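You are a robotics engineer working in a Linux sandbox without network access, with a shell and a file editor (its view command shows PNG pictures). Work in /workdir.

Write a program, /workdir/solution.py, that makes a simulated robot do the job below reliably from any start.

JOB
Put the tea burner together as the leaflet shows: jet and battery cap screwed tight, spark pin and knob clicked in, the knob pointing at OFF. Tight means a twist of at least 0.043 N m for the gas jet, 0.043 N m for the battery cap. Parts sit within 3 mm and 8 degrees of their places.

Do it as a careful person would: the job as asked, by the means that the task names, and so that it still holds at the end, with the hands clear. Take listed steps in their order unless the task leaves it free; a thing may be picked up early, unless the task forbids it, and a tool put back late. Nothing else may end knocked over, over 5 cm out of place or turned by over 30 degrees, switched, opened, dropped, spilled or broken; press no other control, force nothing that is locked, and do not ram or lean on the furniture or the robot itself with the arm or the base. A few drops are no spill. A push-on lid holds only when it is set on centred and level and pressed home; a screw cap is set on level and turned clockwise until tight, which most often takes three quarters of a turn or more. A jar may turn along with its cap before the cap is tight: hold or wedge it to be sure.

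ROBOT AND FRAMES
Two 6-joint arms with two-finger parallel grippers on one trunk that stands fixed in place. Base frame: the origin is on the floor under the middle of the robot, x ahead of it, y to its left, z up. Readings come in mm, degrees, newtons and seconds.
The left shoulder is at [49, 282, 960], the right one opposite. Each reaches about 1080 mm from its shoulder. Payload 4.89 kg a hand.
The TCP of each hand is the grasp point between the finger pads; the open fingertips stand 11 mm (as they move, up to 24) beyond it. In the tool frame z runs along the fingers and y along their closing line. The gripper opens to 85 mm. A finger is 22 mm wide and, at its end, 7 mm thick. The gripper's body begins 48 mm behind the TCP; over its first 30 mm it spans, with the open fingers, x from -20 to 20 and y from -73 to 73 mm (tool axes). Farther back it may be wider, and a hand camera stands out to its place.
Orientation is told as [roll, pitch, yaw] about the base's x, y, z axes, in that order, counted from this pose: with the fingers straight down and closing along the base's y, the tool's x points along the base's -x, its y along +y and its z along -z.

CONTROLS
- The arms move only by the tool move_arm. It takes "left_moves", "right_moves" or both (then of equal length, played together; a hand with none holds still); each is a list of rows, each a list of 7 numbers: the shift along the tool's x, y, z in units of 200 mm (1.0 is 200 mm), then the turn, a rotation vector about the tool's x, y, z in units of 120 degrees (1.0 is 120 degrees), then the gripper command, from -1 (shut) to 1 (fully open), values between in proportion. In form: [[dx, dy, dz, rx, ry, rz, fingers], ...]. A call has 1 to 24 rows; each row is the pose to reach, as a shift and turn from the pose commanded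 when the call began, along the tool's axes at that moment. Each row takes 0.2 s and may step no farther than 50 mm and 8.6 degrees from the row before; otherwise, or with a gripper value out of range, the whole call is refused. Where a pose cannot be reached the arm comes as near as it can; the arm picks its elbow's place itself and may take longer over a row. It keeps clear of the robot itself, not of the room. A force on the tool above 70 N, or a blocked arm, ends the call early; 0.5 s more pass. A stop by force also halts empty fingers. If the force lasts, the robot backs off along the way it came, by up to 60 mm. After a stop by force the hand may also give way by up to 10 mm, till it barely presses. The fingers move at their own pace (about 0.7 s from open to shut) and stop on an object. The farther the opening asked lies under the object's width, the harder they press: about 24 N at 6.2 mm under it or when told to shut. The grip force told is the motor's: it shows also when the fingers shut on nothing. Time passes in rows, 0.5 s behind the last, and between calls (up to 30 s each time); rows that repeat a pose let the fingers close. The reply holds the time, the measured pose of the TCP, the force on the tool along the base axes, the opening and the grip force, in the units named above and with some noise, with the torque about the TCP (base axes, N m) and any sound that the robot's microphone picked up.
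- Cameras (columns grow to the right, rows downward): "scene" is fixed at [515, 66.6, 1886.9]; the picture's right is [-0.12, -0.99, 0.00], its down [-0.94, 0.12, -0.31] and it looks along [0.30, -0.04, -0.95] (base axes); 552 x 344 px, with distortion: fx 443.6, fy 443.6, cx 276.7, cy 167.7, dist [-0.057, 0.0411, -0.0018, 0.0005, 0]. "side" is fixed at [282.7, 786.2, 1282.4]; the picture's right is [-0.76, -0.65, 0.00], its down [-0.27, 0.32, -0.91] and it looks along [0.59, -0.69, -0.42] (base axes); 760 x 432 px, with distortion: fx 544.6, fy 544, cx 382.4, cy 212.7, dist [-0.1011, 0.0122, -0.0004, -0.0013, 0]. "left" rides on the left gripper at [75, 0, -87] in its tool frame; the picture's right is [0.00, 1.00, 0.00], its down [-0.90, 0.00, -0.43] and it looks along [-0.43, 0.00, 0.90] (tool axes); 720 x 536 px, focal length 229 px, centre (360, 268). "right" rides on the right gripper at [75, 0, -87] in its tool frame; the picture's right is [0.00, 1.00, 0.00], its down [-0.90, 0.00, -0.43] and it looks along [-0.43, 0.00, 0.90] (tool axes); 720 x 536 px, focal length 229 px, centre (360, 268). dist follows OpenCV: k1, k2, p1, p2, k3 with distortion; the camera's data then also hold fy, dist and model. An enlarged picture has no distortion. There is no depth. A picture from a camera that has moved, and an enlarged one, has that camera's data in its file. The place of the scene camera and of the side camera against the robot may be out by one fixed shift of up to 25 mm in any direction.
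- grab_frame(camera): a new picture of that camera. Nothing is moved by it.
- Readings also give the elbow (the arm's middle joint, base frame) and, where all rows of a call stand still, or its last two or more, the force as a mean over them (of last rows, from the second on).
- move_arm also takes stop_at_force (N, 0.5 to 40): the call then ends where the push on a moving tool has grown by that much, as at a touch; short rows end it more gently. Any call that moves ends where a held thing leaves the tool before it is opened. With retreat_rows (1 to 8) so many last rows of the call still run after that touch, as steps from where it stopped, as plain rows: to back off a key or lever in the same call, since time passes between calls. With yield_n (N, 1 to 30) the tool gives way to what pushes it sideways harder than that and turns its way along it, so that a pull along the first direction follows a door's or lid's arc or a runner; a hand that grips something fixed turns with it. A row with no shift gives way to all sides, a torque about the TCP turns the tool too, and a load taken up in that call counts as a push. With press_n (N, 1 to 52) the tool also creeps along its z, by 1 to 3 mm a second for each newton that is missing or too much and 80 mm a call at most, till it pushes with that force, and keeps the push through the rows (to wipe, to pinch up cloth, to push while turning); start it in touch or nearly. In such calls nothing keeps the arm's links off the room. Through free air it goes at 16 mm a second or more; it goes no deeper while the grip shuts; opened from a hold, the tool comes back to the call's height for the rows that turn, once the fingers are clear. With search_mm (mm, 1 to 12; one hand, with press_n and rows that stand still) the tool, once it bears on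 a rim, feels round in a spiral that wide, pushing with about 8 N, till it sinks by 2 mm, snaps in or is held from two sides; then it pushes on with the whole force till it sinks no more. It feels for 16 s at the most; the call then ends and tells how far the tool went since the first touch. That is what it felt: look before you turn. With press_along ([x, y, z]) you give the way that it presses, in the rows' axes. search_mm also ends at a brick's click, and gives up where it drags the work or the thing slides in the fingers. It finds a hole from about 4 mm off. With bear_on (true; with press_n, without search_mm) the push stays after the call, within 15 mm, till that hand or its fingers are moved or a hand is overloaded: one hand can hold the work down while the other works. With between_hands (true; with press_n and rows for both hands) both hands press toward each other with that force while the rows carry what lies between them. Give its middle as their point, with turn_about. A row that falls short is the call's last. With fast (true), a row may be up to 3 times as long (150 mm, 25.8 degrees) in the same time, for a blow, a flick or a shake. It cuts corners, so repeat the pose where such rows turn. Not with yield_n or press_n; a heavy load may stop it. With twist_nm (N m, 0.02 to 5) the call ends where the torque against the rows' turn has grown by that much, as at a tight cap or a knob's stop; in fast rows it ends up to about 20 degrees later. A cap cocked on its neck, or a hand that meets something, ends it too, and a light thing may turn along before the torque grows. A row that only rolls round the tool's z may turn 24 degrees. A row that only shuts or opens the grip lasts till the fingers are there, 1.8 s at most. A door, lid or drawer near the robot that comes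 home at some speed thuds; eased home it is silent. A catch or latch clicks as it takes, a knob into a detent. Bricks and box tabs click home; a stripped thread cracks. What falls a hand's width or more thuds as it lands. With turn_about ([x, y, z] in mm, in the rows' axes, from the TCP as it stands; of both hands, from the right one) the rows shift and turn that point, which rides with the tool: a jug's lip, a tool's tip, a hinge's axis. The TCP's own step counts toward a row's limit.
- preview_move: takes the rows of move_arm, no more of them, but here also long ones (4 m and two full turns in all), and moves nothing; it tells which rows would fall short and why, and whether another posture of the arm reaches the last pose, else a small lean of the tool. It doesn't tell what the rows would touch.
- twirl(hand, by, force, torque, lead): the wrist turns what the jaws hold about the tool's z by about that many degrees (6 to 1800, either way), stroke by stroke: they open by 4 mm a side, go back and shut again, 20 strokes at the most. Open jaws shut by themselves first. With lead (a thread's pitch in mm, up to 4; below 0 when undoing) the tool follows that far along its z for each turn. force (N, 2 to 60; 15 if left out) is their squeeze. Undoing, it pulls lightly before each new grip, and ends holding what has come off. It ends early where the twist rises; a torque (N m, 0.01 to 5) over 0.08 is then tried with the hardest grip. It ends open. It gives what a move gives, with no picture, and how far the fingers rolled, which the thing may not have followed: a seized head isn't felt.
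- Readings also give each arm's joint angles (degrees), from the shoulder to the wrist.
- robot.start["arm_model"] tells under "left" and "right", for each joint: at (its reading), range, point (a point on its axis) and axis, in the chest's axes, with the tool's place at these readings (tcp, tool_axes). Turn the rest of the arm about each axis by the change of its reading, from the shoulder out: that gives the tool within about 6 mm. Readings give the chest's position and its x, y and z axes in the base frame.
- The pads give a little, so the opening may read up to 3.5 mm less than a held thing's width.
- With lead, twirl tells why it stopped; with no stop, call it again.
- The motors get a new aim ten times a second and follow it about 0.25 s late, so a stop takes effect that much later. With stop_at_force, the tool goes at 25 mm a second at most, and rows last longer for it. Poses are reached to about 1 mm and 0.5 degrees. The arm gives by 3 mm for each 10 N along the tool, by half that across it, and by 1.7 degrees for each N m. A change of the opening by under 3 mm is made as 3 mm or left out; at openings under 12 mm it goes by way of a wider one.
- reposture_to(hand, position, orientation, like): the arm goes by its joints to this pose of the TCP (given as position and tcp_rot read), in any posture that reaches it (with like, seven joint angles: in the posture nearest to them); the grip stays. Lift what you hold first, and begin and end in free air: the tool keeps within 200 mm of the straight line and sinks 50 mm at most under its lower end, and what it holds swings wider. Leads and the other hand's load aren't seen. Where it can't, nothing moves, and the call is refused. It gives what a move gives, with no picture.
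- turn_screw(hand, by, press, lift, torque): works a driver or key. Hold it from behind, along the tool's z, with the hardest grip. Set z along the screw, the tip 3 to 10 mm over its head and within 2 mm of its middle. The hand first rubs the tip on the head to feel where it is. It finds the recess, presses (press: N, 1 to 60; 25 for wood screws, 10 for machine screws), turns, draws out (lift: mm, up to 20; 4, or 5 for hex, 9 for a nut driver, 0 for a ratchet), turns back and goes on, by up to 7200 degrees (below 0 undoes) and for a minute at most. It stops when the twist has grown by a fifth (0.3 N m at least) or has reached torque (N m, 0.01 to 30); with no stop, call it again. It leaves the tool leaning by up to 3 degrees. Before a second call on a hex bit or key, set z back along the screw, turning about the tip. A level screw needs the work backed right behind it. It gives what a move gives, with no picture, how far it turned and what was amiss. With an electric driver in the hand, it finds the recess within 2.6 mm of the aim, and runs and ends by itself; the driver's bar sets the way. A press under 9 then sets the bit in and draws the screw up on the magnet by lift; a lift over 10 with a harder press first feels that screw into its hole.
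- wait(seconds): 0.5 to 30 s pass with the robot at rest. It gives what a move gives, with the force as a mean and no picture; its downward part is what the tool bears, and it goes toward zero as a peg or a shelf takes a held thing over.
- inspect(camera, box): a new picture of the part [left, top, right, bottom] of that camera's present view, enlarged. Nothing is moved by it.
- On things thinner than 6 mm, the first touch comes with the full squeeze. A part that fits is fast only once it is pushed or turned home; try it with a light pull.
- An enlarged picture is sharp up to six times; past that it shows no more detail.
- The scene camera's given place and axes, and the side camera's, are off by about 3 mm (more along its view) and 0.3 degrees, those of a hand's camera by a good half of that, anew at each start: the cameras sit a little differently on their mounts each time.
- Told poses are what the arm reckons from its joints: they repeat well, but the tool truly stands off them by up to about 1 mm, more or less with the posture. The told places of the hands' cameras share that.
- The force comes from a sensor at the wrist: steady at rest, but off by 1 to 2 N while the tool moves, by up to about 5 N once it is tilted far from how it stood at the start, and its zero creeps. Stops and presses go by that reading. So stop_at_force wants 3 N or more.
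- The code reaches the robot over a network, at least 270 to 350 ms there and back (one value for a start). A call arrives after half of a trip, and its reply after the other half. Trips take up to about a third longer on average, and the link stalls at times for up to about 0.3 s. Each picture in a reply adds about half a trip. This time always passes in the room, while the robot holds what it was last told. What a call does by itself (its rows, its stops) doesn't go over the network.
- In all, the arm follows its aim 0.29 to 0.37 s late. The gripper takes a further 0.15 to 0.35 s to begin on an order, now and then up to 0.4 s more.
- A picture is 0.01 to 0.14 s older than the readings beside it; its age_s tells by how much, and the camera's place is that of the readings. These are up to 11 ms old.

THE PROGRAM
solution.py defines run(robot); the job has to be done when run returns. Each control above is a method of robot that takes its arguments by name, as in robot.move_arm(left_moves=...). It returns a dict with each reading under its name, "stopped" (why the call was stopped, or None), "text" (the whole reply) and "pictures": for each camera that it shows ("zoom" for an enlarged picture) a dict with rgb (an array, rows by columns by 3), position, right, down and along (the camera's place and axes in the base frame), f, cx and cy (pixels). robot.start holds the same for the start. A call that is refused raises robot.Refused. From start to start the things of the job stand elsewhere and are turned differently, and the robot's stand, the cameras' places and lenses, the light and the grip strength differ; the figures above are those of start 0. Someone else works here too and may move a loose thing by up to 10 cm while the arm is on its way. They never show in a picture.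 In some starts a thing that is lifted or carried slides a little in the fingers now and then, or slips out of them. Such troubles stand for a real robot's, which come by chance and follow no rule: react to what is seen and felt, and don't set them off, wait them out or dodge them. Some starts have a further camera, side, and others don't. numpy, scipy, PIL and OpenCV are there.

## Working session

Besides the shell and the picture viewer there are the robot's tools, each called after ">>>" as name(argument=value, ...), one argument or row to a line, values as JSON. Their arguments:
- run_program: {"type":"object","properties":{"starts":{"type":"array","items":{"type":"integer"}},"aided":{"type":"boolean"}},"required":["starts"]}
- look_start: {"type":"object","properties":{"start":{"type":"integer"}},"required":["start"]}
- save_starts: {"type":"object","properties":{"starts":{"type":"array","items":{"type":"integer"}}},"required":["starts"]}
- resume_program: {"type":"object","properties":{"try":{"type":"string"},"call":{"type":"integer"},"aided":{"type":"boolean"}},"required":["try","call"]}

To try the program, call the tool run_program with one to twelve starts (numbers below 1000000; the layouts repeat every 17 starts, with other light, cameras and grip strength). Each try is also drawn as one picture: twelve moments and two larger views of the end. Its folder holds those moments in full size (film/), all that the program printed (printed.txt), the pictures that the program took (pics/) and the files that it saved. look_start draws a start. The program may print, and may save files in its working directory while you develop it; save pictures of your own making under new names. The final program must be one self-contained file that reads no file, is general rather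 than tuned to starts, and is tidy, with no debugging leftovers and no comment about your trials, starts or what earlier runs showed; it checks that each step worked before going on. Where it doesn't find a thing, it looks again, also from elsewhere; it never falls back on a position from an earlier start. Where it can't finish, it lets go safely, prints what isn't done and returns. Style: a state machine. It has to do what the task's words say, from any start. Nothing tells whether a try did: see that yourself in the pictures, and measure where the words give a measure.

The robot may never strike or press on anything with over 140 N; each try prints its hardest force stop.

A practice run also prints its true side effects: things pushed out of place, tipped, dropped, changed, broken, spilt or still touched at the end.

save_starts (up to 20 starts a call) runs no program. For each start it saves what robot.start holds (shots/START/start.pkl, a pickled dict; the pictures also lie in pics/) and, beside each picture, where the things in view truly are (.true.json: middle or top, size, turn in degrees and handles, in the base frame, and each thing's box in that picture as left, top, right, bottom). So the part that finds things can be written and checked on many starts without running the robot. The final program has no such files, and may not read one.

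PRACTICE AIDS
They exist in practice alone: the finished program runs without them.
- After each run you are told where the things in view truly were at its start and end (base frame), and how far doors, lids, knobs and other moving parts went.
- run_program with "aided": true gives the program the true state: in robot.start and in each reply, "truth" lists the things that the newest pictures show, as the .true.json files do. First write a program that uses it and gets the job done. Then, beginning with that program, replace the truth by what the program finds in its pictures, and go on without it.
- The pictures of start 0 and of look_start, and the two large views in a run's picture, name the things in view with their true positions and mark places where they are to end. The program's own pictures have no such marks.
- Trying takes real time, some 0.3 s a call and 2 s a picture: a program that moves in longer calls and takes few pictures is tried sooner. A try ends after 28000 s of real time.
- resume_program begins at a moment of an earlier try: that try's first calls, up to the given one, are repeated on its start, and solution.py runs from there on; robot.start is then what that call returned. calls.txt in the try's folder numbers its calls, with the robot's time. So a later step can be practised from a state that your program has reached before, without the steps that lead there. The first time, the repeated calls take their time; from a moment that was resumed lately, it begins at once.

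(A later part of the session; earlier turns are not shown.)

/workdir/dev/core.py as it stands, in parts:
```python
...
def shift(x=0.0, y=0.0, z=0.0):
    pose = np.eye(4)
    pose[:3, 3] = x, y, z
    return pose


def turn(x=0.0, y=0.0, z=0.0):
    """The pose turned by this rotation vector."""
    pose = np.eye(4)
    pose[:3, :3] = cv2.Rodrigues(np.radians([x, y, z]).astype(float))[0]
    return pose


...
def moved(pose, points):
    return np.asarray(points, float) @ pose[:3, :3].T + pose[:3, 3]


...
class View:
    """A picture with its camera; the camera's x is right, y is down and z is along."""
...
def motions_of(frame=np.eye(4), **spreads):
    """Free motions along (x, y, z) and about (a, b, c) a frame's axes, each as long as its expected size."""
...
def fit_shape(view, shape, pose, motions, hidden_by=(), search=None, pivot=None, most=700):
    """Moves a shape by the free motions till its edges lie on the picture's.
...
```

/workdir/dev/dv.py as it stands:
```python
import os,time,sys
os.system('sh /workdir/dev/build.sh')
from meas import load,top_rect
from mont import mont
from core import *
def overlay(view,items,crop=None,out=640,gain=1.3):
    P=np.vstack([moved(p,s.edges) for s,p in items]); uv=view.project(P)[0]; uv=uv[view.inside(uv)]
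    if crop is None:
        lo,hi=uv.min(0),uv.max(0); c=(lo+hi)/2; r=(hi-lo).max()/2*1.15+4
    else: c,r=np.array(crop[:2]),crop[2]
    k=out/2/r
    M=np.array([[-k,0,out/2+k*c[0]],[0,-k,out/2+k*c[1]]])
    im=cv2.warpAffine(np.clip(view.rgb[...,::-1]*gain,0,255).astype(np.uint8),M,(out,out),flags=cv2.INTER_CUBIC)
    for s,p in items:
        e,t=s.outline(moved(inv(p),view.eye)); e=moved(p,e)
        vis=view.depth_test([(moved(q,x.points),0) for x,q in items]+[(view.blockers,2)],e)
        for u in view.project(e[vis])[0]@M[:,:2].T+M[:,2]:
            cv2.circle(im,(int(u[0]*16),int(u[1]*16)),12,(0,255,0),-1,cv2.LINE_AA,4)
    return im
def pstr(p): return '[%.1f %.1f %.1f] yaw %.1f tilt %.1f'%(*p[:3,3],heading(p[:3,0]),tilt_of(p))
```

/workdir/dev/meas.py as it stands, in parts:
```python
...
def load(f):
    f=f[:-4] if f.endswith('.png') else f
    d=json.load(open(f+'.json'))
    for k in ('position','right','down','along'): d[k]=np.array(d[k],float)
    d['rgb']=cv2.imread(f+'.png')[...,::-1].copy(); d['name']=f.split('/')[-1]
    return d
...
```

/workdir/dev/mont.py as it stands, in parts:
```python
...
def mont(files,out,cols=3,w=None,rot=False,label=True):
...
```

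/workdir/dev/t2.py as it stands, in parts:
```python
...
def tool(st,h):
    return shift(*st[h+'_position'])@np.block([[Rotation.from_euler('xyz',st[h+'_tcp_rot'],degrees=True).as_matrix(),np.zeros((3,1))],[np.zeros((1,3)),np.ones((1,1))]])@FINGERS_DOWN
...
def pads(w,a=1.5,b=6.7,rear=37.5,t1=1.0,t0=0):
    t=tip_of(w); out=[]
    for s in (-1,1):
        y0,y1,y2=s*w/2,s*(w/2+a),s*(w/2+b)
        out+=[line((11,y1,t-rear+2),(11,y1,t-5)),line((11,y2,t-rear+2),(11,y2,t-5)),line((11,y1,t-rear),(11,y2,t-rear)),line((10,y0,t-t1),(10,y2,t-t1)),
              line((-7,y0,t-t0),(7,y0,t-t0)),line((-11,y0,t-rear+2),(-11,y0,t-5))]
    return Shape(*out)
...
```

View /tmp/a.png

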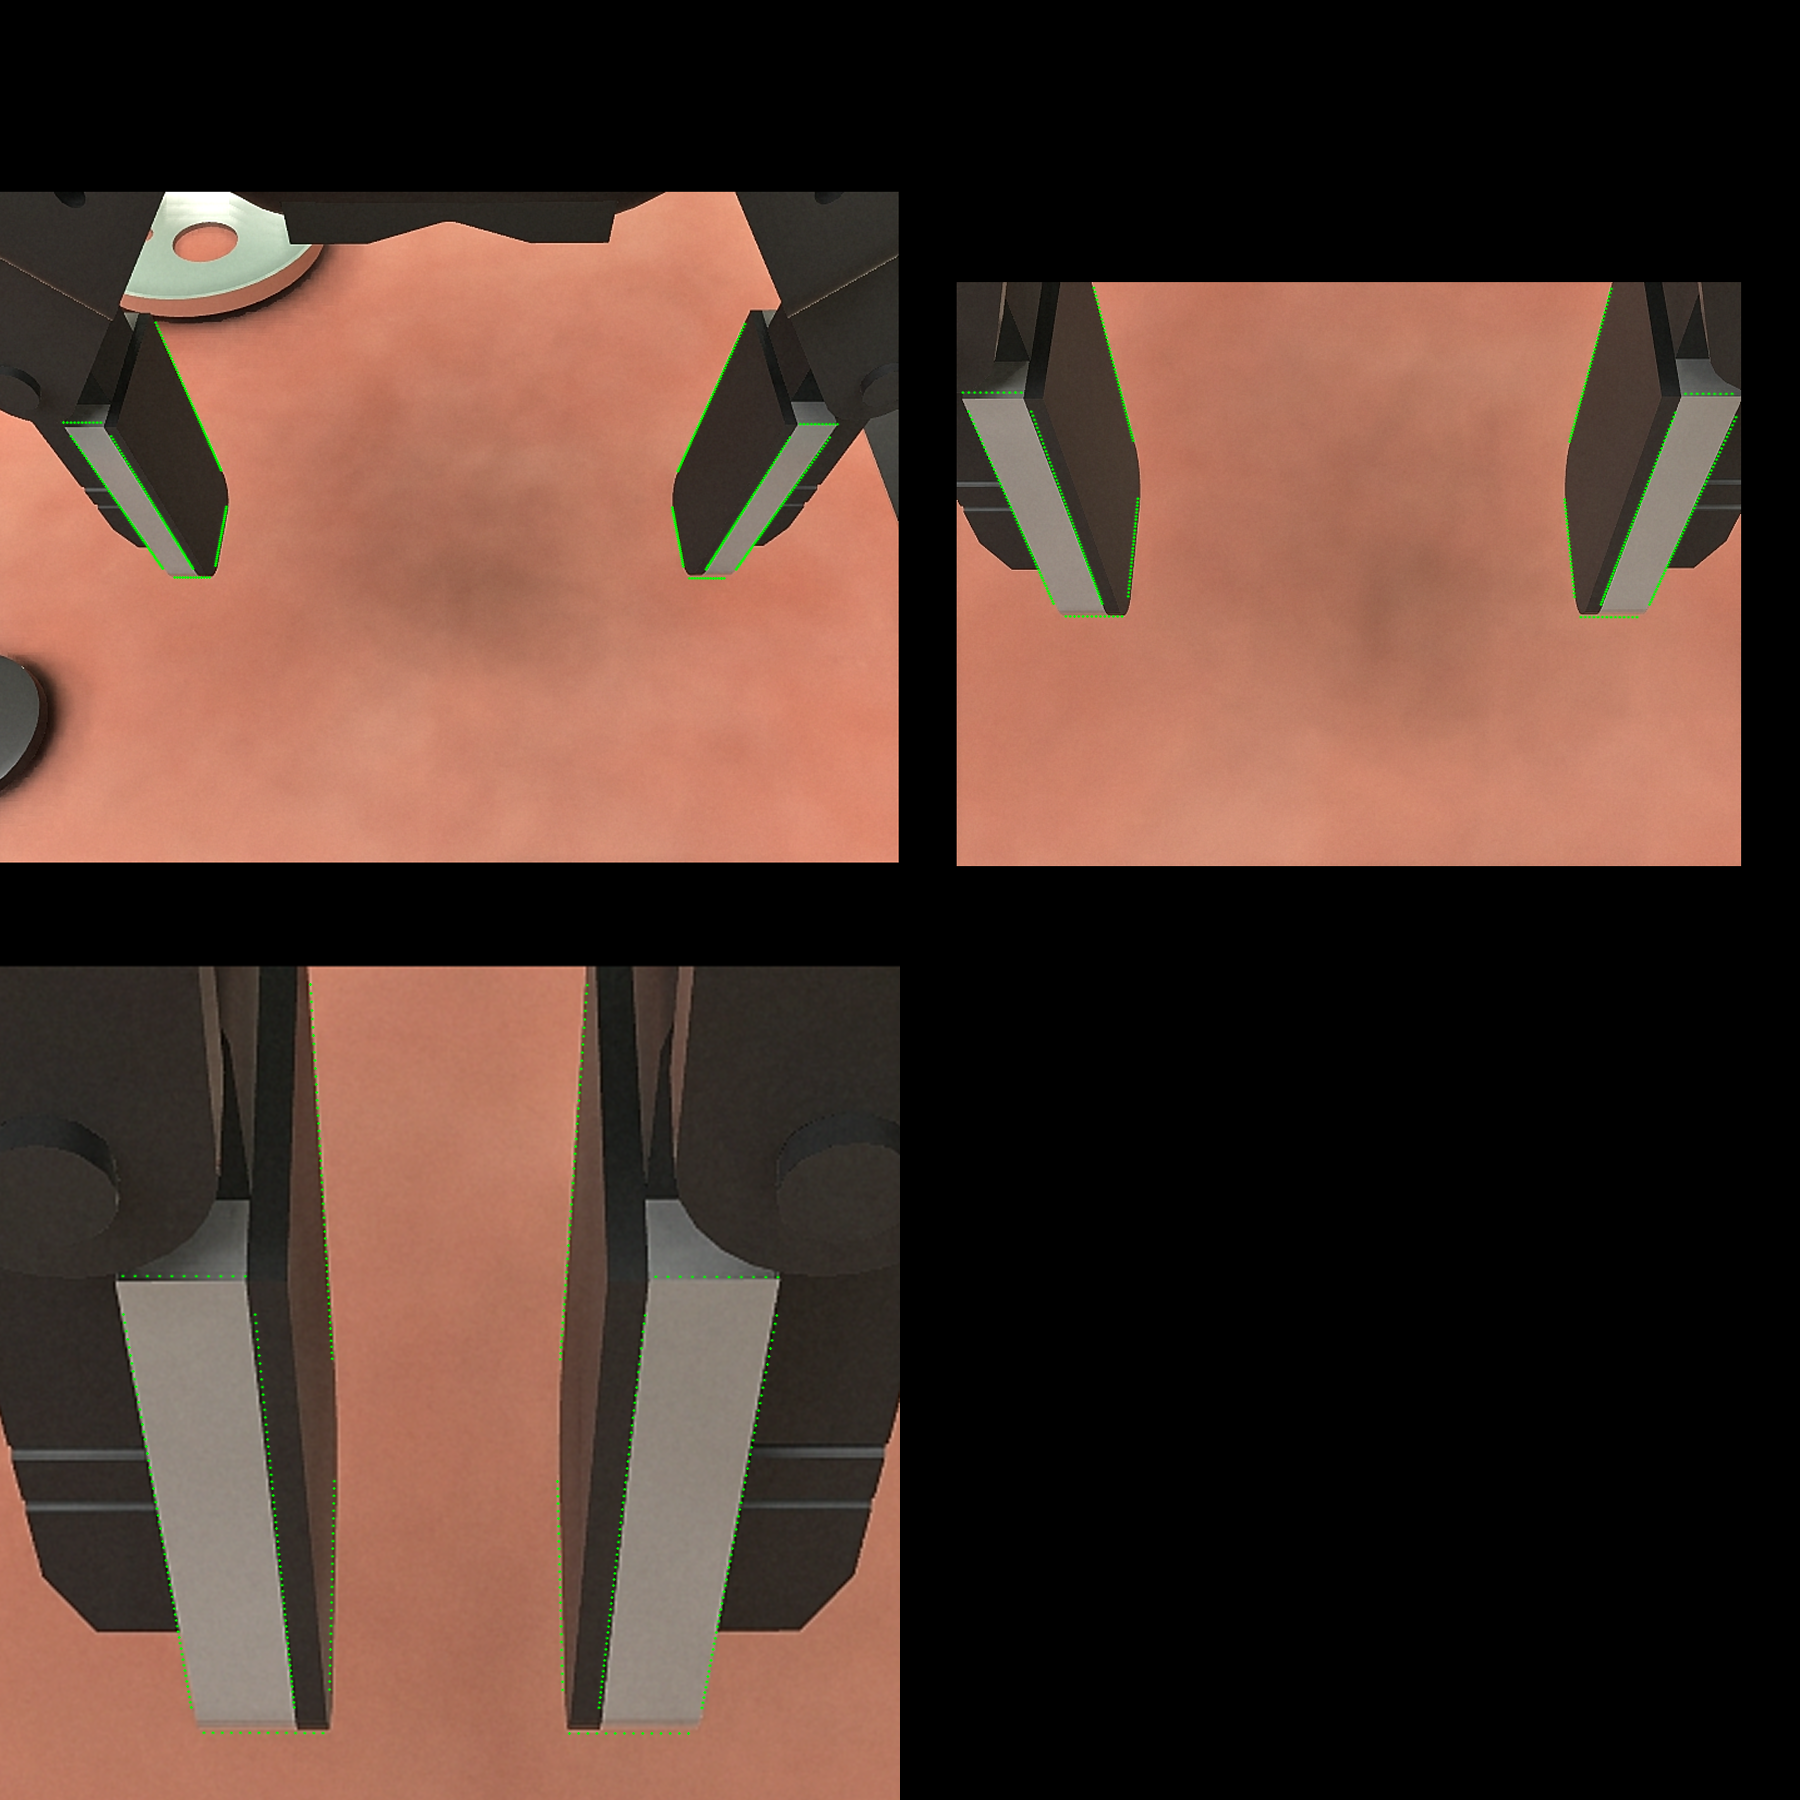

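```bash
cd /workdir/dev; cat > t3.py <<'EOF'
from t2 import *
rows=[]
for s in sorted(map(int,os.listdir('/workdir/shots'))):
    st=pickle.load(open(f'/workdir/shots/{s}/start.pkl','rb'))
    for h in ('left','right'):
        T=tool(st,h); v=View(st['pictures'][h])
        sh=pads(st[h+'_grip_width'],a=1.7,b=6.8,rear=37,t1=1.3,t0=-0.0)
        q,sc=fit_shape(v,sh,T,motions_of(T,x=5,y=5,z=5),search=3)
        e=moved(inv(T),v.eye); d=(inv(T)@q)[:3,3]
        ax=v.axes@T[:3,:3]
        nom=np.array([[0,1,0],[-0.9023,0,-0.4311],[-0.4311,0,0.9023]])
        rv=np.degrees(Rotation.from_matrix(ax.T@nom).as_rotvec())
        rows.append([*e,*d,*(e-d),sc])
        print(s,h,st[h+'_grip_width'],v.rgb.shape,round(v.focal,1),v.centre,e.round(1),d.round(1),(e-d).round(1),round(sc,2),rv.round(2))
rows=np.array(rows); print(rows.mean(0).round(2)); print(rows.std(0).round(2))
EOF
python t3.py
```

```text
0 left 85.3 (536, 720, 3) 228.7 [359.5 267.5] [ 74.3  -0.2 -86.8] [-0.8 -0.9 -0.4] [ 75.1   0.7 -86.4] 0.79 [-0.02 -0.    0.04]
0 right 85.3 (536, 720, 3) 228.7 [359.5 267.5] [ 73.2  -0.6 -87.6] [-2.  -1.1 -0.4] [ 75.2   0.5 -87.3] 0.82 [-0.    0.03  0.03]
1 left 85.3 (536, 720, 3) 228.7 [359.5 267.5] [ 75.6   0.2 -87.1] [-0.1  0.2  1.7] [ 75.7   0.  -88.7] 0.87 [0.09 0.08 0.02]
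1 right 85.3 (536, 720, 3) 228.7 [359.5 267.5] [ 76.7   0.9 -87.7] [ 2.1  0.4 -1.2] [ 74.6   0.5 -86.5] 0.87 [ 0.13  0.07 -0.01]
2 left 85.3 (536, 720, 3) 228.7 [359.5 267.5] [ 74.    0.2 -86.8] [-1.7  0.2 -1.1] [ 75.6  -0.  -85.7] 0.71 [-0.03 -0.08 -0.09]
2 right 85.3 (536, 720, 3) 228.7 [359.5 267.5] [ 73.2   0.8 -87.4] [-1.1  1.9 -4.8] [ 74.3  -1.1 -82.6] 0.73 [-0.04 -0.07 -0.07]
3 left 85.2 (536, 720, 3) 228.7 [359.5 267.5] [ 74.7  -0.8 -86.7] [ 1.1 -1.1 -1.3] [ 73.6   0.3 -85.4] 0.72 [ 0.08 -0.03  0.01]
3 right 85.2 (536, 720, 3) 228.7 [359.5 267.5] [ 74.5  -1.8 -87.6] [-0.7 -3.6 -1.1] [ 75.2   1.7 -86.6] 0.85 [ 0.03 -0.05  0.06]
4 left 85.2 (536, 720, 3) 228.7 [359.5 267.5] [ 74.5  -0.3 -86.9] [-1.2 -2.8 -0.1] [ 75.7   2.5 -86.8] 0.77 [-0.02  0.05  0.04]
4 right 85.2 (536, 720, 3) 228.7 [359.5 267.5] [ 73.9  -1.  -87.5] [ 1.2  0.5 -4.3] [ 72.6  -1.5 -83.1] 0.8 [ 0.01 -0.02  0.07]
5 left 85.2 (536, 720, 3) 228.7 [359.5 267.5] [ 75.3   0.5 -87. ] [-0.2 -0.8 -0.4] [ 75.5   1.3 -86.6] 0.84 [ 0.05 -0.02 -0.08]
5 right 85.2 (536, 720, 3) 228.7 [359.5 267.5] [ 75.7   1.2 -87.4] [-2.3  1.   0.6] [ 78.    0.2 -88. ] 0.86 [ 0.05 -0.03 -0.09]
6 left 85.1 (536, 720, 3) 228.7 [359.5 267.5] [ 75.9  -0.1 -86.8] [-0.   0.3 -2.2] [ 75.9  -0.4 -84.6] 0.86 [-0.    0.03 -0.01]
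6 right 85.1 (536, 720, 3) 228.7 [359.5 267.5] [ 77.2  -0.3 -87.4] [0.8 0.7 1.8] [ 76.4  -1.  -89.2] 0.87 [-0.04  0.03 -0.06]
7 left 85.3 (536, 720, 3) 228.7 [359.5 267.5] [ 75.8  -0.8 -87. ] [ 1.  -1.4  0.3] [ 74.8   0.6 -87.3] 0.7 [ 0.08  0.01 -0.  ]
7 right 85.3 (536, 720, 3) 228.7 [359.5 267.5] [ 76.8  -0.6 -87.7] [ 2.5 -0.1 -1. ] [ 74.3  -0.5 -86.7] 0.9 [0.06 0.01 0.02]
8 left 85.2 (536, 720, 3) 228.7 [359.5 267.5] [ 75.9   0.3 -87. ] [1.4 2.2 1.1] [ 74.5  -1.9 -88.1] 0.83 [ 0.07  0.08 -0.05]
8 right 85.2 (536, 720, 3) 228.7 [359.5 267.5] [ 76.6   1.2 -87.7] [ 5.1 -0.1 -5.2] [ 71.5   1.2 -82.6] 0.77 [ 0.08  0.05 -0.03]
9 left 85.2 (536, 720, 3) 228.7 [359.5 267.5] [ 75.6   0.6 -86.9] [ 0.5 -0.9 -4.3] [ 75.1   1.5 -82.6] 0.8 [ 0.06 -0.01 -0.03]
9 right 85.2 (536, 720, 3) 228.7 [359.5 267.5] [ 75.8   1.3 -87.7] [ 1.   2.4 -1.7] [ 74.8  -1.1 -86. ] 0.69 [ 0.07 -0.01 -0.05]
10 left 85.2 (536, 720, 3) 228.7 [359.5 267.5] [ 74.4  -0.5 -87.1] [ 0.8  0.5 -2.9] [ 73.6  -1.  -84.2] 0.69 [-0.04  0.09 -0.1 ]
10 right 85.2 (536, 720, 3) 228.7 [359.5 267.5] [ 73.9  -0.8 -87.5] [-1.5 -0.2  0.8] [ 75.4  -0.6 -88.3] 0.76 [-0.06  0.06 -0.09]
11 left 85.2 (536, 720, 3) 228.7 [359.5 267.5] [ 74.    0.3 -86.9] [-1.  -1.3 -2.5] [ 75.    1.6 -84.4] 0.86 [ 0.14  0.09 -0.01]
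11 right 85.2 (536, 720, 3) 228.7 [359.5 267.5] [ 73.    0.2 -87.8] [-0.3  0.6 -1. ] [ 73.3  -0.4 -86.8] 0.74 [0.14 0.09 0.05]
12 left 85.1 (536, 720, 3) 228.7 [359.5 267.5] [ 74.4  -0.3 -86.9] [-0.6 -1.   0.8] [ 75.    0.7 -87.7] 0.85 [-0.04 -0.06  0.08]
12 right 85.1 (536, 720, 3) 228.7 [359.5 267.5] [ 73.5  -0.8 -87.5] [-1.7 -1.6 -1. ] [ 75.2   0.8 -86.5] 0.65 [-0.02 -0.01  0.08]
13 left 85.2 (536, 720, 3) 228.7 [359.5 267.5] [ 74.3  -0.2 -86.9] [ 1.1 -0.7 -3. ] [ 73.2   0.5 -83.9] 0.73 [0.02 0.05 0.04]
13 right 85.2 (536, 720, 3) 228.7 [359.5 267.5] [ 73.7  -0.9 -87.4] [-1.9 -2.2 -1.2] [ 75.6   1.3 -86.2] 0.73 [ 0.01 -0.02  0.  ]
14 left 85.3 (536, 720, 3) 228.7 [359.5 267.5] [ 74.5   0.4 -86.9] [-0.5  0.1 -0.5] [ 75.    0.3 -86.4] 0.65 [-0.05  0.15  0.07]
14 right 85.3 (536, 720, 3) 228.7 [359.5 267.5] [ 73.4   0.2 -87.6] [-0.9  0.5  0.2] [ 74.3  -0.3 -87.8] 0.77 [-0.1  0.1  0.1]
15 left 85.0 (536, 720, 3) 228.7 [359.5 267.5] [ 74.8   0.5 -87. ] [-1.3  1.5 -0.4] [ 76.1  -1.  -86.6] 0.84 [0.01 0.12 0.1 ]
15 right 85.0 (536, 720, 3) 228.7 [359.5 267.5] [ 74.1   1.3 -87.7] [ 0.1  0.  -0.5] [ 74.    1.3 -87.2] 0.79 [-0.02  0.09  0.08]
16 left 85.2 (536, 720, 3) 228.7 [359.5 267.5] [ 75.2  -0.  -87.1] [ 2.1  0.1 -3.3] [ 73.1  -0.1 -83.8] 0.82 [ 0.01  0.12 -0.04]
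16 right 85.2 (536, 720, 3) 228.7 [359.5 267.5] [ 76.   -0.9 -87.4] [ 1.6 -0.3 -0.5] [ 74.5  -0.6 -86.9] 0.7 [-0.05  0.14 -0.1 ]
17 left 85.2 (536, 720, 3) 228.7 [359.5 267.5] [ 74.4  -0.6 -87. ] [-3.  -0.7  1.5] [ 77.4   0.1 -88.5] 0.87 [ 0.01  0.06 -0.02]
17 right 85.2 (536, 720, 3) 228.7 [359.5 267.5] [ 74.2  -2.  -87.7] [-0.4  0.1 -0.4] [ 74.7  -2.1 -87.4] 0.69 [-0.04  0.09 -0.08]
18 left 85.2 (536, 720, 3) 228.7 [359.5 267.5] [ 74.1   0.2 -87.1] [ 0.1 -0.3 -1.2] [ 74.    0.5 -85.9] 0.81 [0.05 0.07 0.05]
18 right 85.2 (536, 720, 3) 228.7 [359.5 267.5] [ 73.7  -0.6 -87.8] [-3.4 -0.1  0. ] [ 77.1  -0.5 -87.8] 0.74 [-0.02  0.07  0.05]
19 left 85.2 (536, 720, 3) 228.7 [359.5 267.5] [ 75.6  -0.7 -86.5] [-1.9  0.9  1.6] [ 77.5  -1.6 -88.1] 0.81 [0.05 0.01 0.06]
19 right 85.2 (536, 720, 3) 228.7 [359.5 267.5] [ 76.6  -1.1 -87.7] [ 1.7 -0.7 -4.7] [ 75.   -0.3 -83. ] 0.71 [-0.04  0.08  0.11]
20 left 85.0 (536, 720, 3) 228.7 [359.5 267.5] [ 75.2   0.8 -87.2] [ 1.5  1.4 -2.8] [ 73.7  -0.6 -84.4] 0.75 [ 0.06 -0.01 -0.01]
20 right 85.0 (536, 720, 3) 228.7 [359.5 267.5] [ 74.7   1.2 -87.4] [0.8 3.3 0.5] [ 73.9  -2.1 -87.9] 0.89 [ 0.03 -0.05  0.01]
21 left 85.3 (536, 720, 3) 228.7 [359.5 267.5] [ 74.9  -0.7 -86.8] [-0.9  1.   2.1] [ 75.8  -1.6 -88.9] 0.77 [-0.    0.06 -0.02]
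21 right 85.3 (536, 720, 3) 228.7 [359.5 267.5] [ 75.6  -1.6 -87.3] [ 2.6 -1.7  0.4] [ 73.1   0.1 -87.7] 0.81 [ 0.01  0.08 -0.02]
22 left 85.1 (536, 720, 3) 228.7 [359.5 267.5] [ 75.5   0.6 -87.1] [ 1.9  0.4 -2.1] [ 73.6   0.2 -85. ] 0.88 [-0.01  0.11 -0.1 ]
22 right 85.1 (536, 720, 3) 228.7 [359.5 267.5] [ 75.5   1.3 -87.7] [-1.6  2.7 -1.7] [ 77.1  -1.4 -86. ] 0.81 [-0.08  0.08 -0.11]
23 left 85.1 (536, 720, 3) 228.7 [359.5 267.5] [ 75.9   0.5 -86.9] [ 0.8  0.9 -4.4] [ 75.2  -0.4 -82.6] 0.76 [-0.    0.02  0.03]
23 right 85.1 (536, 720, 3) 228.7 [359.5 267.5] [ 76.5   1.3 -87.7] [ 0.5  2.  -2.2] [ 76.   -0.7 -85.5] 0.75 [-0.02  0.03  0.1 ]
24 left 85.1 (536, 720, 3) 228.7 [359.5 267.5] [ 75.7  -0.1 -87. ] [ 0.5 -0.2 -0.2] [ 75.2   0.1 -86.8] 0.63 [ 0.07  0.07 -0.07]
24 right 85.1 (536, 720, 3) 228.7 [359.5 267.5] [ 76.   -0.2 -87.7] [-0.3 -0.8 -3.4] [ 76.3   0.6 -84.3] 0.76 [ 0.07  0.11 -0.08]
25 left 85.1 (536, 720, 3) 228.7 [359.5 267.5] [ 76.   -0.4 -86.6] [ 1.2 -0.7 -0.6] [ 74.8   0.3 -86. ] 0.87 [ 0.09  0.02 -0.04]
25 right 85.1 (536, 720, 3) 228.7 [359.5 267.5] [ 77.2  -0.3 -87.7] [ 2.1 -2.7  0.3] [ 75.1   2.4 -88. ] 0.82 [ 0.03  0.05 -0.01]
26 left 85.2 (536, 720, 3) 228.7 [359.5 267.5] [ 75.6   1.1 -87. ] [ 1.1  3.1 -3.4] [ 74.5  -2.  -83.6] 0.8 [-0.09  0.13 -0.05]
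26 right 85.2 (536, 720, 3) 228.7 [359.5 267.5] [ 76.1   1.3 -88. ] [0.7 0.9 2. ] [ 75.4   0.4 -90. ] 0.83 [-0.12  0.09 -0.02]
27 left 85.3 (536, 720, 3) 228.7 [359.5 267.5] [ 74.6   0.3 -86.7] [ 0.1 -0.   0.7] [ 74.5   0.3 -87.4] 0.71 [ 0.07 -0.    0.  ]
27 right 85.3 (536, 720, 3) 228.7 [359.5 267.5] [ 74.    0.4 -87.7] [ 0.  -0.1 -1.5] [ 74.    0.6 -86.2] 0.73 [0.02 0.06 0.04]
28 left 85.3 (536, 720, 3) 228.7 [359.5 267.5] [ 74.1   0.  -87. ] [-1.6 -2.   1. ] [ 75.7   2.  -88. ] 0.75 [-0.    0.06  0.01]
28 right 85.3 (536, 720, 3) 228.7 [359.5 267.5] [ 73.5  -0.5 -87.6] [-1.6 -0.2  0.2] [ 75.1  -0.3 -87.8] 0.88 [ 0.05 -0.05 -0.04]
29 left 85.2 (536, 720, 3) 228.7 [359.5 267.5] [ 74.3  -0.2 -87.3] [-1.8 -0.  -0.3] [ 76.1  -0.2 -87. ] 0.72 [ 0.06  0.01 -0.03]
29 right 85.2 (536, 720, 3) 228.7 [359.5 267.5] [ 74.1  -0.2 -87.5] [-1.7  1.4 -1.4] [ 75.8  -1.6 -86.1] 0.88 [ 0.02 -0.04  0.06]
30 left 85.3 (536, 720, 3) 228.7 [359.5 267.5] [ 75.5   0.8 -86.8] [ 2.6  0.9 -0.2] [ 72.8  -0.1 -86.6] 0.73 [0.07 0.14 0.06]
30 right 85.3 (536, 720, 3) 228.7 [359.5 267.5] [ 75.4   2.  -87.6] [ 2.3  2.3 -2.8] [ 73.1  -0.4 -84.8] 0.8 [0.09 0.09 0.01]
31 left 85.2 (536, 720, 3) 228.7 [359.5 267.5] [ 76.   -0.6 -86.9] [ 0.7 -0.8 -1.9] [ 75.3   0.2 -85. ] 0.79 [0.08 0.03 0.07]
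31 right 85.2 (536, 720, 3) 228.7 [359.5 267.5] [ 77.1  -0.7 -87.7] [ 2.  -1.5 -1.6] [ 75.1   0.8 -86.1] 0.82 [ 0.09 -0.    0.12]
32 left 85.1 (536, 720, 3) 228.7 [359.5 267.5] [ 74.6  -0.5 -87.3] [-2.1 -1.4  3. ] [ 76.7   0.9 -90.3] 0.81 [0.04 0.1  0.06]
32 right 85.1 (536, 720, 3) 228.7 [359.5 267.5] [ 74.3  -1.5 -87.4] [-0.6 -0.2 -0.9] [ 74.9  -1.3 -86.5] 0.63 [0.   0.09 0.09]
33 left 85.2 (536, 720, 3) 228.7 [359.5 267.5] [ 75.2  -0.7 -87.1] [-1.6 -2.7  1.1] [ 76.8   2.  -88.2] 0.84 [0.02 0.01 0.05]
33 right 85.2 (536, 720, 3) 228.7 [359.5 267.5] [ 75.9  -1.6 -87.5] [-4.2 -0.7  0.6] [ 80.1  -0.9 -88.1] 0.79 [0.04 0.02 0.03]
34 left 85.2 (536, 720, 3) 228.7 [359.5 267.5] [ 75.7  -0.4 -87. ] [-0.3 -1.   0.2] [ 76.    0.6 -87.2] 0.89 [ 0.06 -0.03  0.02]
34 right 85.2 (536, 720, 3) 228.7 [359.5 267.5] [ 76.5  -0.7 -87.4] [ 0.3 -2.  -2.2] [ 76.2   1.3 -85.2] 0.81 [ 0.03 -0.04 -0.03]
45 left 85.1 (536, 720, 3) 228.7 [359.5 267.5] [ 75.1  -0.7 -86.8] [ 1.5 -3.7 -3.3] [ 73.6   2.9 -83.5] 0.71 [ 0.08  0.05 -0.03]
45 right 85.1 (536, 720, 3) 228.7 [359.5 267.5] [ 74.8  -2.  -87.8] [ 2.4 -1.5 -5.3] [ 72.4  -0.5 -82.5] 0.76 [0.05 0.05 0.03]
47 left 85.2 (536, 720, 3) 228.7 [359.5 267.5] [ 76.1   0.4 -86.6] [-0.3 -1.1 -0.8] [ 76.4   1.5 -85.8] 0.82 [0.04 0.01 0.  ]
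47 right 85.2 (536, 720, 3) 228.7 [359.5 267.5] [ 76.6   1.4 -87.7] [ 2.   1.2 -0. ] [ 74.6   0.2 -87.7] 0.76 [0.01 0.06 0.07]
[ 7.509e+01 -8.000e-02 -8.727e+01  6.000e-02 -1.500e-01 -9.800e-01
  7.503e+01  7.000e-02 -8.629e+01  7.800e-01]
[1.06 0.87 0.38 1.65 1.44 1.85 1.39 1.12 1.84 0.07]
```

```bash
cd /workdir; head -c 2500 runs/006_start1/printed.txt; echo; cat dev/e3.py; cat runs/006_start1/pics/005_right.json; head -c 1500 runs/007_start11/printed.txt; cat dev/e4.py
```

```text
[839.8, -160.6, 919.9] [0.0, 0.0, 0.0] [9.0, 49.9, 0.0, 50.6, 100.5, 90.0, 9.0] None ['right_elbow: [380.1, -362.1, 1234.1]', "right joints allow a turn about the tool's z of: [160.0, -180.0]", 'chest position: [0.0, -0.1, 960.0]', 'chest axes: [[1.0, 0.0001, 0.0], [-0.0001, 1.0, 0.0], [0.0, 0.0, 1.0]]']
[850.0, -160.7, 900.2] [0.0, 0.0, 0.0] [8.9, 52.3, 0.0, 49.2, 101.5, 90.0, 8.9] None ['right_elbow: [391.0, -360.9, 1220.1]', "right joints allow a turn about the tool's z of: [160.0, -180.0]", 'chest position: [0.0, -0.1, 960.0]', 'chest axes: [[1.0, 0.0, 0.0], [0.0, 1.0, 0.0], [0.0, 0.0, 1.0]]']
[770.2, -226.1, 870.2] [0.0, -0.1, 0.0] [4.8, 39.9, 0.0, 76.5, 116.4, 90.0, 4.8] None ['right_elbow: [330.8, -390.0, 1286.0]', "right joints allow a turn about the tool's z of: [170.0, -180.0]", 'chest position: [0.0, -0.1, 960.0]', 'chest axes: [[1.0, 0.0, 0.0], [0.0, 1.0, 0.0], [0.0, 0.0, 1.0]]']
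[689.9, -225.3, 860.1] [-0.2, -24.9, 0.2] [6.5, 28.1, 0.0, 111.2, 164.1, 92.9, 5.8] None ['right_elbow: [258.1, -390.0, 1335.3]', "right joints allow a turn about the tool's z of: [170.0, -180.0]", 'chest position: [0.0, -0.1, 960.0]', 'chest axes: [[1.0, 0.0, 0.0], [0.0, 1.0, 0.0], [0.0, 0.0, 1.0]]']
[734.8, -235.6, 860.4] [0.3, -0.1, 80.1] [4.2, 36.1, 0.0, 84.6, 120.5, 89.8, -76.0] None ['right_elbow: [309.0, -395.0, 1303.0]', "right joints allow a turn about the tool's z of: [250.0, -100.0]", 'chest position: [0.0, -0.1, 960.0]', 'chest axes: [[1.0, 0.0, 0.0], [0.0, 1.0, 0.0], [0.0, 0.0, 1.0]]']
[770.3, -90.9, 870.7] [0.0, 0.0, 0.0] [15.0, 46.0, 0.0, 65.3, 111.4, 90.0, 15.0] None ['right_elbow: [354.2, -334.0, 1254.8]', "right joints allow a turn about the tool's z of: [160.0, -190.0]", 'chest position: [0.0, -0.1, 960.0]', 'chest axes: [[1.0, 0.0, 0.0], [0.0, 1.0, 0.0], [0.0, 0.0, 1.0]]']
[690.2, -90.9, 859.9] [0.1, -25.0, 0.0] [19.5, 33.7, 0.0, 100.7, 158.2, 98.0, 17.8] None ['right_elbow: [279.9, -335.2, 1313.9]', "right joints allow a turn about the tool's z of: [150.0, -190.0]", 'chest position: [0.0, -0.1, 960.0]', 'chest axes: [[1.0, 0.0, 0.0], [0.0, 1.0, 0.0], [0.0, 0.0, 1.0]]']
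[820.0, -161.3, 860.0] [0.1, -24.9, 0.0] [10.5, 42.8, 0.0, 83.9, 151.3, 94.3, 9.5] None ['right_elbow: [342.9, -361.2, 1271.9]', "right joints allow a turn about the tool's z of: [160.0, -180.0]", 'chest position: [0.0, -0.1, 960.0]', 'chest axes: [[1.0, 0.0, 0.0], [0.0, 1.0, 0.0], [0.0, 0.0, 1.0]]']
[864.5, -170.5, 860.2] [-0.1, 0.1, 80.0] [8.1, 55.8, 0.0, 48.5, 104.4, 90.1, -71.9] 
def run(robot):
    b = Bot(robot)
    T = {t['name']: t for t in robot.start['truth']}
    c = np.array(T['tea burner body']['centre'])
    h = 'right'
    def at(p, rpy, P, sz):
        r = b.move(h, p, rot_of(rpy), hold=2)
        print(r[h + '_position'], r[h + '_tcp_rot'], r[h + '_joint angles'], r['stopped'], r['text'].split('\n')[-4:])
        b.call('grab_frame', camera=h)
        for q in P: b.zoom(h, [c[0] + q[0], c[1] + q[1], 815], sz)
    at([c[0], c[1], 920], [0, 0, 0], [], 0)
    at([c[0] + 10, c[1], 900], [0, 0, 0], [(40, 0), (-100, -70), (-100, 70), (-30, -55)], 70)
    at([c[0] - 70, c[1] - 65, 870], [0, 0, 0], [(-105, -65)], 40)
    at([c[0] - 150, c[1] - 65, 860], [0, -25, 0], [(-105, -65)], 40)
    at([c[0] - 105, c[1] - 75, 860], [0, 0, 80], [(-105, -65)], 40)
    at([c[0] - 70, c[1] + 70, 870], [0, 0, 0], [(-105, 70)], 40)
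    at([c[0] - 150, c[1] + 70, 860], [0, -25, 0], [(-105, 70)], 40)
    at([c[0] - 20, c[1], 860], [0, -25, 0], [(25, 0), (65, 0), (-30, -55)], 40)
    at([c[0] + 25, c[1] - 10, 860], [0, 0, 80], [(25, 0), (65, 0)], 40)
    at([c[0] + 25, c[1], 920], [0, 0, 80], [(25, 0)], 150)
{"position": [773.2, -160.3, 987.7], "right": [0.0001, 1.0, -0.0019], "down": [0.9028, 0.0009, 0.4301], "along": [0.4301, -0.0017, -0.9028], "f": 228.7, "cx": 360.0, "cy": 268.0, "age_s": 0.034}burner cup [590.1, -293.5, 785.2] None
flame ring [590.2, -477.9, 785.0] None
knob collar [590.2, -572.1, 785.0] None
tea pan trivet [590.0, 225.4, 785.0] None
pan support [589.7, 375.0, 784.8] None
def run(robot):
    b = Bot(robot)
    T = {t['name']: t for t in robot.start['truth']}
    s11 = abs(T['tea burner body']['centre'][1] + 99) < 3
    if s11:
        jobs = [('right', 'burner cup'), ('right', 'flame ring'), ('right', 'knob collar'), ('left', 'tea pan trivet'), ('left', 'pan support')]
    else:
        jobs = [('right', 'burner cap'), ('right', 'gas jet'), ('right', 'drip ring'), ('right', 'battery'), ('left', 'spark pin'), ('left', 'pan support'), ('left', 'battery cap'), ('left', 'gas knob')]
    for h, n in jobs:
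        c = np.array(T[n]['centre']); sz = max(T[n]['size']) * 1.0
        dy = {'pan support': 120, 'battery cap': 110, 'gas knob': 110, 'drip ring': -70}.get(n, 0)
        b.move(h, [580, c[1] + dy, 900], rot_of([0, -60, 0]))
        r = b.move(h, [590, c[1] + dy, 785], rot_of([0, -65, 0]), hold=2)
        print(n, r[h + '_position'], r['stopped'])
        b.zoom(h, c, sz)
        b.move(h, [580, c[1] + dy, 860], rot_of([0, -60, 0]))
        if n == 'battery': b.move(h, [580, -300, 900], rot_of([0, -60, 0]))
```

```bash
cd /workdir/dev; cat > t4.py <<'EOF'
from t2 import *
import re,ast
L=open('/workdir/runs/006_start1/printed.txt').read().strip().split('\n')
for l,n in zip(L,[2,5,11,15,18,22,26,29,35,39]):
    a=[ast.literal_eval(x) for x in re.findall(r'\[[^\]]*\]',l)[:2]]
    T=tool({'h_position':a[0],'h_tcp_rot':a[1]},'h')
    v=View(load('/workdir/runs/006_start1/pics/%03d_right'%n))
    sh=pads(85.3,a=1.7,b=6.8,rear=37,t1=1.3,t0=-0.0)
    q,sc=fit_shape(v,sh,T,motions_of(T,x=5,y=5,z=5),search=3)
    e=moved(inv(T),v.eye); d=(inv(T)@q)[:3,3]
    ax=v.axes@T[:3,:3]
    nom=np.array([[0,1,0],[-0.9023,0,-0.4311],[-0.4311,0,0.9023]])
    rv=np.degrees(Rotation.from_matrix(ax.T@nom).as_rotvec())
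    print(a,e.round(1),(T[:3,:3]@(e-[75,0,-87])).round(1),d.round(1),(e-d).round(1),round(sc,2),rv.round(2))
EOF
python t4.py
```

```text
[[839.8, -160.6, 919.9], [0.0, 0.0, 0.0]] [ 76.5   0.5 -87.6] [-1.5  0.5  0.6] [ 1.9  0.1 -1.2] [ 74.6   0.4 -86.4] 0.89 [ 0.11  0.08 -0.02]
[[850.0, -160.7, 900.2], [0.0, 0.0, 0.0]] [ 76.8   0.4 -87.5] [-1.8  0.4  0.5] [ 2.2 -0.1 -1.1] [ 74.6   0.5 -86.4] 0.88 [0.11 0.06 0.  ]
[[770.2, -226.1, 870.2], [0.0, -0.1, 0.0]] [ 76.6   0.7 -87.6] [-1.6  0.7  0.6] [ 2.2  0.3 -1. ] [ 74.5   0.4 -86.6] 0.87 [ 0.11  0.17 -0.01]
[[689.9, -225.3, 860.1], [-0.2, -24.9, 0.2]] [ 76.1   0.7 -88.1] [-1.4  0.7  0.6] [ 1.4  0.2 -1.7] [ 74.6   0.5 -86.5] 0.86 [ 0.18  0.06 -0.03]
[[734.8, -235.6, 860.4], [0.3, -0.1, 80.1]] [ 74.7   1.4 -87.5] [-1.3  0.5  0.5] [ 0.2  1.1 -1. ] [ 74.5   0.3 -86.5] 0.9 [0.01 0.15 0.  ]
[[770.3, -90.9, 870.7], [0.0, 0.0, 0.0]] [ 76.6   0.8 -87.4] [-1.6  0.8  0.4] [ 2.   0.3 -0.9] [ 74.6   0.5 -86.5] 0.88 [0.1  0.1  0.01]
[[690.2, -90.9, 859.9], [0.1, -25.0, 0.0]] [ 76.2   0.8 -88.4] [-1.7  0.8  0.7] [ 1.7  0.4 -1.9] [ 74.5   0.3 -86.4] 0.86 [ 0.11  0.13 -0.08]
[[820.0, -161.3, 860.0], [0.1, -24.9, 0.0]] [ 76.3   0.6 -88. ] [-1.6  0.6  0.4] [ 1.7  0.2 -1.7] [ 74.7   0.3 -86.3] 0.88 [ 0.1   0.03 -0.08]
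[[864.5, -170.5, 860.2], [-0.1, 0.1, 80.0]] [ 75.    1.4 -87.4] [-1.4  0.3  0.4] [ 0.4  1.2 -1. ] [ 74.5   0.1 -86.4] 0.9 [-0.13  0.11  0.02]
[[864.9, -161.2, 920.0], [0.0, 0.0, 80.0]] [ 74.5   1.8 -87.6] [-1.7  0.8  0.6] [ 0.1  1.4 -1.2] [ 74.4   0.3 -86.4] 0.9 [-0.01  0.19  0.03]
```

```bash
cd /workdir/dev; python - <<'EOF'
import pickle,numpy as np,os,json
for s in (0,5,9):
    st=pickle.load(open(f'/workdir/shots/{s}/start.pkl','rb'))
    print(st['chest position'],st['chest axes'],st['right_joint angles'],st['right_position'])
    print(st['arm_model']['right'])
print([k for k in st])
print(st['arm_model']['left'])
print(open('/workdir/runs/006_start1/pics/006_zoom.json').read())
print(json.load(open('/workdir/shots/1/pics/000_scene.true.json')))
EOF
```

```text
[-0.1, 0.0, 959.9] [[1.0, 0.0, 0.0], [0.0, 1.0, 0.0], [0.0, 0.0, 1.0]] [9.3, 7.4, 0.0, 99.4, 106.9, 90.0, 9.3] [561.6, -202.3, 1026.2]
{'at': [9.28, 7.37, 0.0, 99.45, 106.87, 90.02, 9.27], 'range': [[-170.0, 170.0], [-95.0, 112.0], [0.0, 0.0], [2.0, 164.0], [-66.0, 273.0], [-170.0, 170.0], [-175.0, 175.0]], 'point': [[60.0, -420.0, 0.0], [37.7, -283.8, 0.0], [37.7, -283.8, 0.0], [112.7, -404.3, 421.5], [483.0, -343.8, 308.1], [462.5, -218.4, 308.1], [561.3, -202.3, 208.2]], 'axis': [[0.0, 0.0, 1.0], [-0.1613, 0.9869, 0.0], [0.0, 0.0, 0.0], [-0.1613, 0.9869, 0.0], [0.1613, -0.9869, 0.0], [-0.9869, -0.1613, -0.001], [0.001, -0.0002, -1.0]], 'slides': [False, False, False, False, False, False, False], 'tcp': [561.5, -202.3, 66.1], 'tool_axes': [[-1.0, -0.0002, -0.001], [-0.0002, 1.0, -0.0002], [0.001, -0.0002, -1.0]]}
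[-0.2, 0.1, 960.0] [[1.0, 0.0, 0.0], [0.0, 1.0, 0.0], [0.0, 0.0, 1.0]] [-2.5, 17.2, 0.0, 82.3, 99.6, 90.0, -2.5] [678.0, -313.3, 1058.9]
{'at': [-2.54, 17.24, 0.0, 82.33, 99.58, 90.0, -2.55], 'range': [[-170.0, 170.0], [-95.0, 112.0], [0.0, 0.0], [2.0, 164.0], [-66.0, 273.0], [-170.0, 170.0], [-175.0, 175.0]], 'point': [[60.0, -420.0, 0.0], [66.1, -282.1, 0.0], [66.1, -282.1, 0.0], [186.2, -418.6, 405.9], [572.3, -435.7, 340.7], [577.9, -308.8, 340.7], [677.9, -313.2, 240.8]], 'axis': [[0.0, 0.0, 1.0], [0.0443, 0.999, 0.0], [0.0, 0.0, 0.0], [0.0443, 0.999, 0.0], [-0.0443, -0.999, 0.0], [-0.999, 0.0443, -0.0002], [0.0002, 0.0, -1.0]], 'slides': [False, False, False, False, False, False, False], 'tcp': [677.9, -313.3, 98.7], 'tool_axes': [[-1.0, -0.0002, -0.0002], [-0.0002, 1.0, 0.0], [0.0002, 0.0, -1.0]]}
[-0.0, -0.2, 960.1] [[1.0, 0.0, 0.0], [0.0, 1.0, 0.0], [0.0, 0.0, 1.0]] [12.5, 3.5, 0.0, 95.8, 99.2, 90.0, 12.5] [531.5, -178.1, 1079.3]
{'at': [12.51, 3.47, 0.0, 95.77, 99.25, 90.01, 12.48], 'range': [[-170.0, 170.0], [-95.0, 112.0], [0.0, 0.0], [2.0, 164.0], [-66.0, 273.0], [-170.0, 170.0], [-175.0, 175.0]], 'point': [[60.0, -420.0, 0.0], [30.1, -285.3, 0.0], [30.1, -285.3, 0.0], [83.6, -407.6, 424.2], [461.3, -323.8, 361.3], [433.8, -199.8, 361.3], [531.5, -178.2, 261.3]], 'axis': [[0.0, 0.0, 1.0], [-0.2165, 0.9763, 0.0], [0.0, 0.0, 0.0], [-0.2165, 0.9763, 0.0], [0.2165, -0.9763, 0.0], [-0.9763, -0.2165, -0.0002], [0.0003, -0.0001, -1.0]], 'slides': [False, False, False, False, False, False, False], 'tcp': [531.5, -178.2, 119.3], 'tool_axes': [[-1.0, -0.0005, -0.0003], [-0.0005, 1.0, -0.0001], [0.0003, -0.0001, -1.0]]}
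['stopped', 'text', 'time', 'left_position', 'left_tcp_rot', 'left_wrist_force', 'left_torque', 'left_grip_width', 'left_gripper_force', 'left_joint angles', 'left_elbow', 'right_position', 'right_tcp_rot', 'right_wrist_force', 'right_torque', 'right_grip_width', 'right_gripper_force', 'right_joint angles', 'right_elbow', 'chest position', 'chest axes', 'pictures', 'arm_model']
{'at': [7.95, 0.11, 0.0, 105.46, 105.56, 90.01, 7.96], 'range': [[-170.0, 170.0], [-95.0, 112.0], [0.0, 0.0], [2.0, 164.0], [-66.0, 273.0], [-170.0, 170.0], [-175.0, 175.0]], 'point': [[60.0, 420.0, 0.0], [40.9, 283.3, 0.0], [40.9, 283.3, 0.0], [59.8, 413.0, 425.0], [433.8, 360.7, 319.8], [416.3, 234.9, 319.8], [515.3, 221.1, 219.8]], 'axis': [[0.0, 0.0, -1.0], [0.1383, 0.9904, 0.0], [0.0, 0.0, 0.0], [0.1383, 0.9904, 0.0], [-0.1383, -0.9904, 0.0], [0.9904, -0.1383, 0.0], [0.0, -0.0002, 1.0]], 'slides': [False, False, False, False, False, False, False], 'tcp': [515.3, 221.2, 77.8], 'tool_axes': [[-1.0, -0.0002, 0.0], [-0.0002, 1.0, 0.0002], [0.0, 0.0002, -1.0]]}
{"position": [773.1, -160.3, 987.8], "right": [0.0001, 1.0, -0.0019], "down": [0.9028, 0.0009, 0.4301], "along": [0.4301, -0.0017, -0.9028], "f": 1361.1, "cx": 363.0, "cy": 131.1, "age_s": 0.032}
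{'time_s': 0.0, 'things': [{'name': 'tea burner body', 'centre': [840.0, -161.0, 785.0], 'size': [230.0, 295.0, 90.0], 'yaw': -93.0, 'tilt': 0, 'foot_top_z': [740.0, 830.0], 'box': [263, 103, 357, 202]}, {'name': 'drip ring', 'centre': [1028.0, -494.0, 748.0], 'size': [131.0, 131.0, 16.0], 'yaw': -9.0, 'tilt': 0, 'foot_top_z': [740.0, 756.0], 'box': [398, 120, 435, 157]}, {'name': 'burner cup', 'centre': [919.0, -356.0, 756.0], 'size': [58.0, 58.0, 33.0], 'yaw': -68.0, 'tilt': 0, 'foot_top_z': [740.0, 773.0], 'box': [363, 142, 380, 159]}, {'name': 'flame ring', 'centre': [797.0, -341.0, 748.0], 'size': [58.0, 58.0, 16.0], 'yaw': -90.0, 'tilt': 0, 'foot_top_z': [740.0, 756.0], 'box': [345, 174, 363, 190]}, {'name': 'burner cap', 'centre': [759.0, -459.0, 746.0], 'size': [54.0, 54.0, 12.0], 'yaw': -45.0, 'tilt': 0, 'foot_top_z': [740.0, 752.0], 'box': [372, 197, 388, 213]}, {'name': 'pan support', 'centre': [904.0, 171.0, 772.0], 'size': [164.0, 164.0, 64.0], 'yaw': 169.0, 'tilt': 0, 'foot_top_z': [740.0, 804.0], 'box': [205, 72, 254, 122]}, {'name': 'tea pan trivet', 'centre': [701.0, 317.0, 750.0], 'size': [105.0, 105.0, 21.0], 'yaw': 77.0, 'tilt': 0, 'foot_top_z': [740.0, 761.0], 'box': [156, 121, 186, 150]}, {'name': 'knob collar', 'centre': [695.0, -362.0, 744.0], 'size': [48.0, 48.0, 8.0], 'yaw': 54.0, 'tilt': 0, 'foot_top_z': [740.0, 748.0], 'box': [341, 205, 355, 218]}, {'name': 'battery', 'centre': [622.0, 115.0, 765.0], 'size': [14.0, 14.0, 50.0], 'yaw': -143.0, 'tilt': 0, 'foot_top_z': [740.0, 790.0], 'box': [209, 175, 216, 180]}, {'name': 'gas jet', 'centre': [648.0, -249.0, 746.0], 'size': [14.0, 16.0, 12.0], 'yaw': 60.0, 'tilt': 0, 'foot_top_z': [740.0, 751.0]}, {'name': 'spark pin', 'centre': [743.0, -8.0, 745.0], 'size': [10.0, 10.0, 39.0], 'yaw': 166.0, 'tilt':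 90, 'foot_top_z': [740.0, 750.0], 'box': [256, 155, 263, 164]}, {'name': 'gas knob', 'centre': [960.0, 5.0, 753.0], 'size': [38.0, 38.0, 26.0], 'yaw': 20.0, 'tilt': 0, 'foot_top_z': [740.0, 766.0], 'box': [274, 98, 285, 109]}, {'name': 'battery cap', 'centre': [820.0, 12.0, 752.0], 'size': [30.0, 30.0, 24.0], 'yaw': -97.0, 'tilt': 0, 'foot_top_z': [740.0, 764.0], 'box': [258, 132, 267, 142]}, {'name': 'parts block', 'centre': [725.0, 30.0, 751.0], 'size': [50.0, 100.0, 22.0], 'yaw': -90.0, 'tilt': 0, 'foot_top_z': [740.0, 762.0], 'box': [235, 144, 260, 176]}]}
```

```bash
cd /workdir/dev; cat > t5.py <<'EOF'
from t2 import *
import re,ast
L=open('/workdir/runs/006_start1/printed.txt').read().strip().split('\n')
groups=[[2],[5,6,7,8,9],[11,12],[15,16],[18,19],[22,23],[26,27],[29,30,31,32],[35,36,37],[39,40]]
views={}
for l,g in zip(L,groups):
    a=[ast.literal_eval(x) for x in re.findall(r'\[[^\]]*\]',l)[:2]]
    T=tool({'h_position':a[0],'h_tcp_rot':a[1]},'h')
    for k,n in enumerate(g):
        pic=load('/workdir/runs/006_start1/pics/%03d_%s'%(n,'zoom' if k else 'right'))
        v=View(pic); v.eye=moved(T,[74.55,0.4,-86.9]); views[n]=v
if __name__=='__main__':
    p=shift(861,-162,740)@turn(z=-3)
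    q,s=fit_shape(views[2],BODY,p,motions_of(x=6,y=6,c=3,z=2),search=3); print(pstr(q),s)
    ims=[overlay(views[2],[(BODY,q)],out=900),overlay(views[39],[(BODY,q)],out=900)]
    mont(ims,'/tmp/a.png',2)
    ims=[overlay(views[n],[(BODY,q)],out=640,crop=(360,268,330)) for n in (6,30,16,27,32,40)]
    mont(ims,'/tmp/b.png',3)
EOF
python t5.py
```

```text
[861.5 -162.9 740.9] yaw -3.1 tilt 0.0 0.4538955567055709
```

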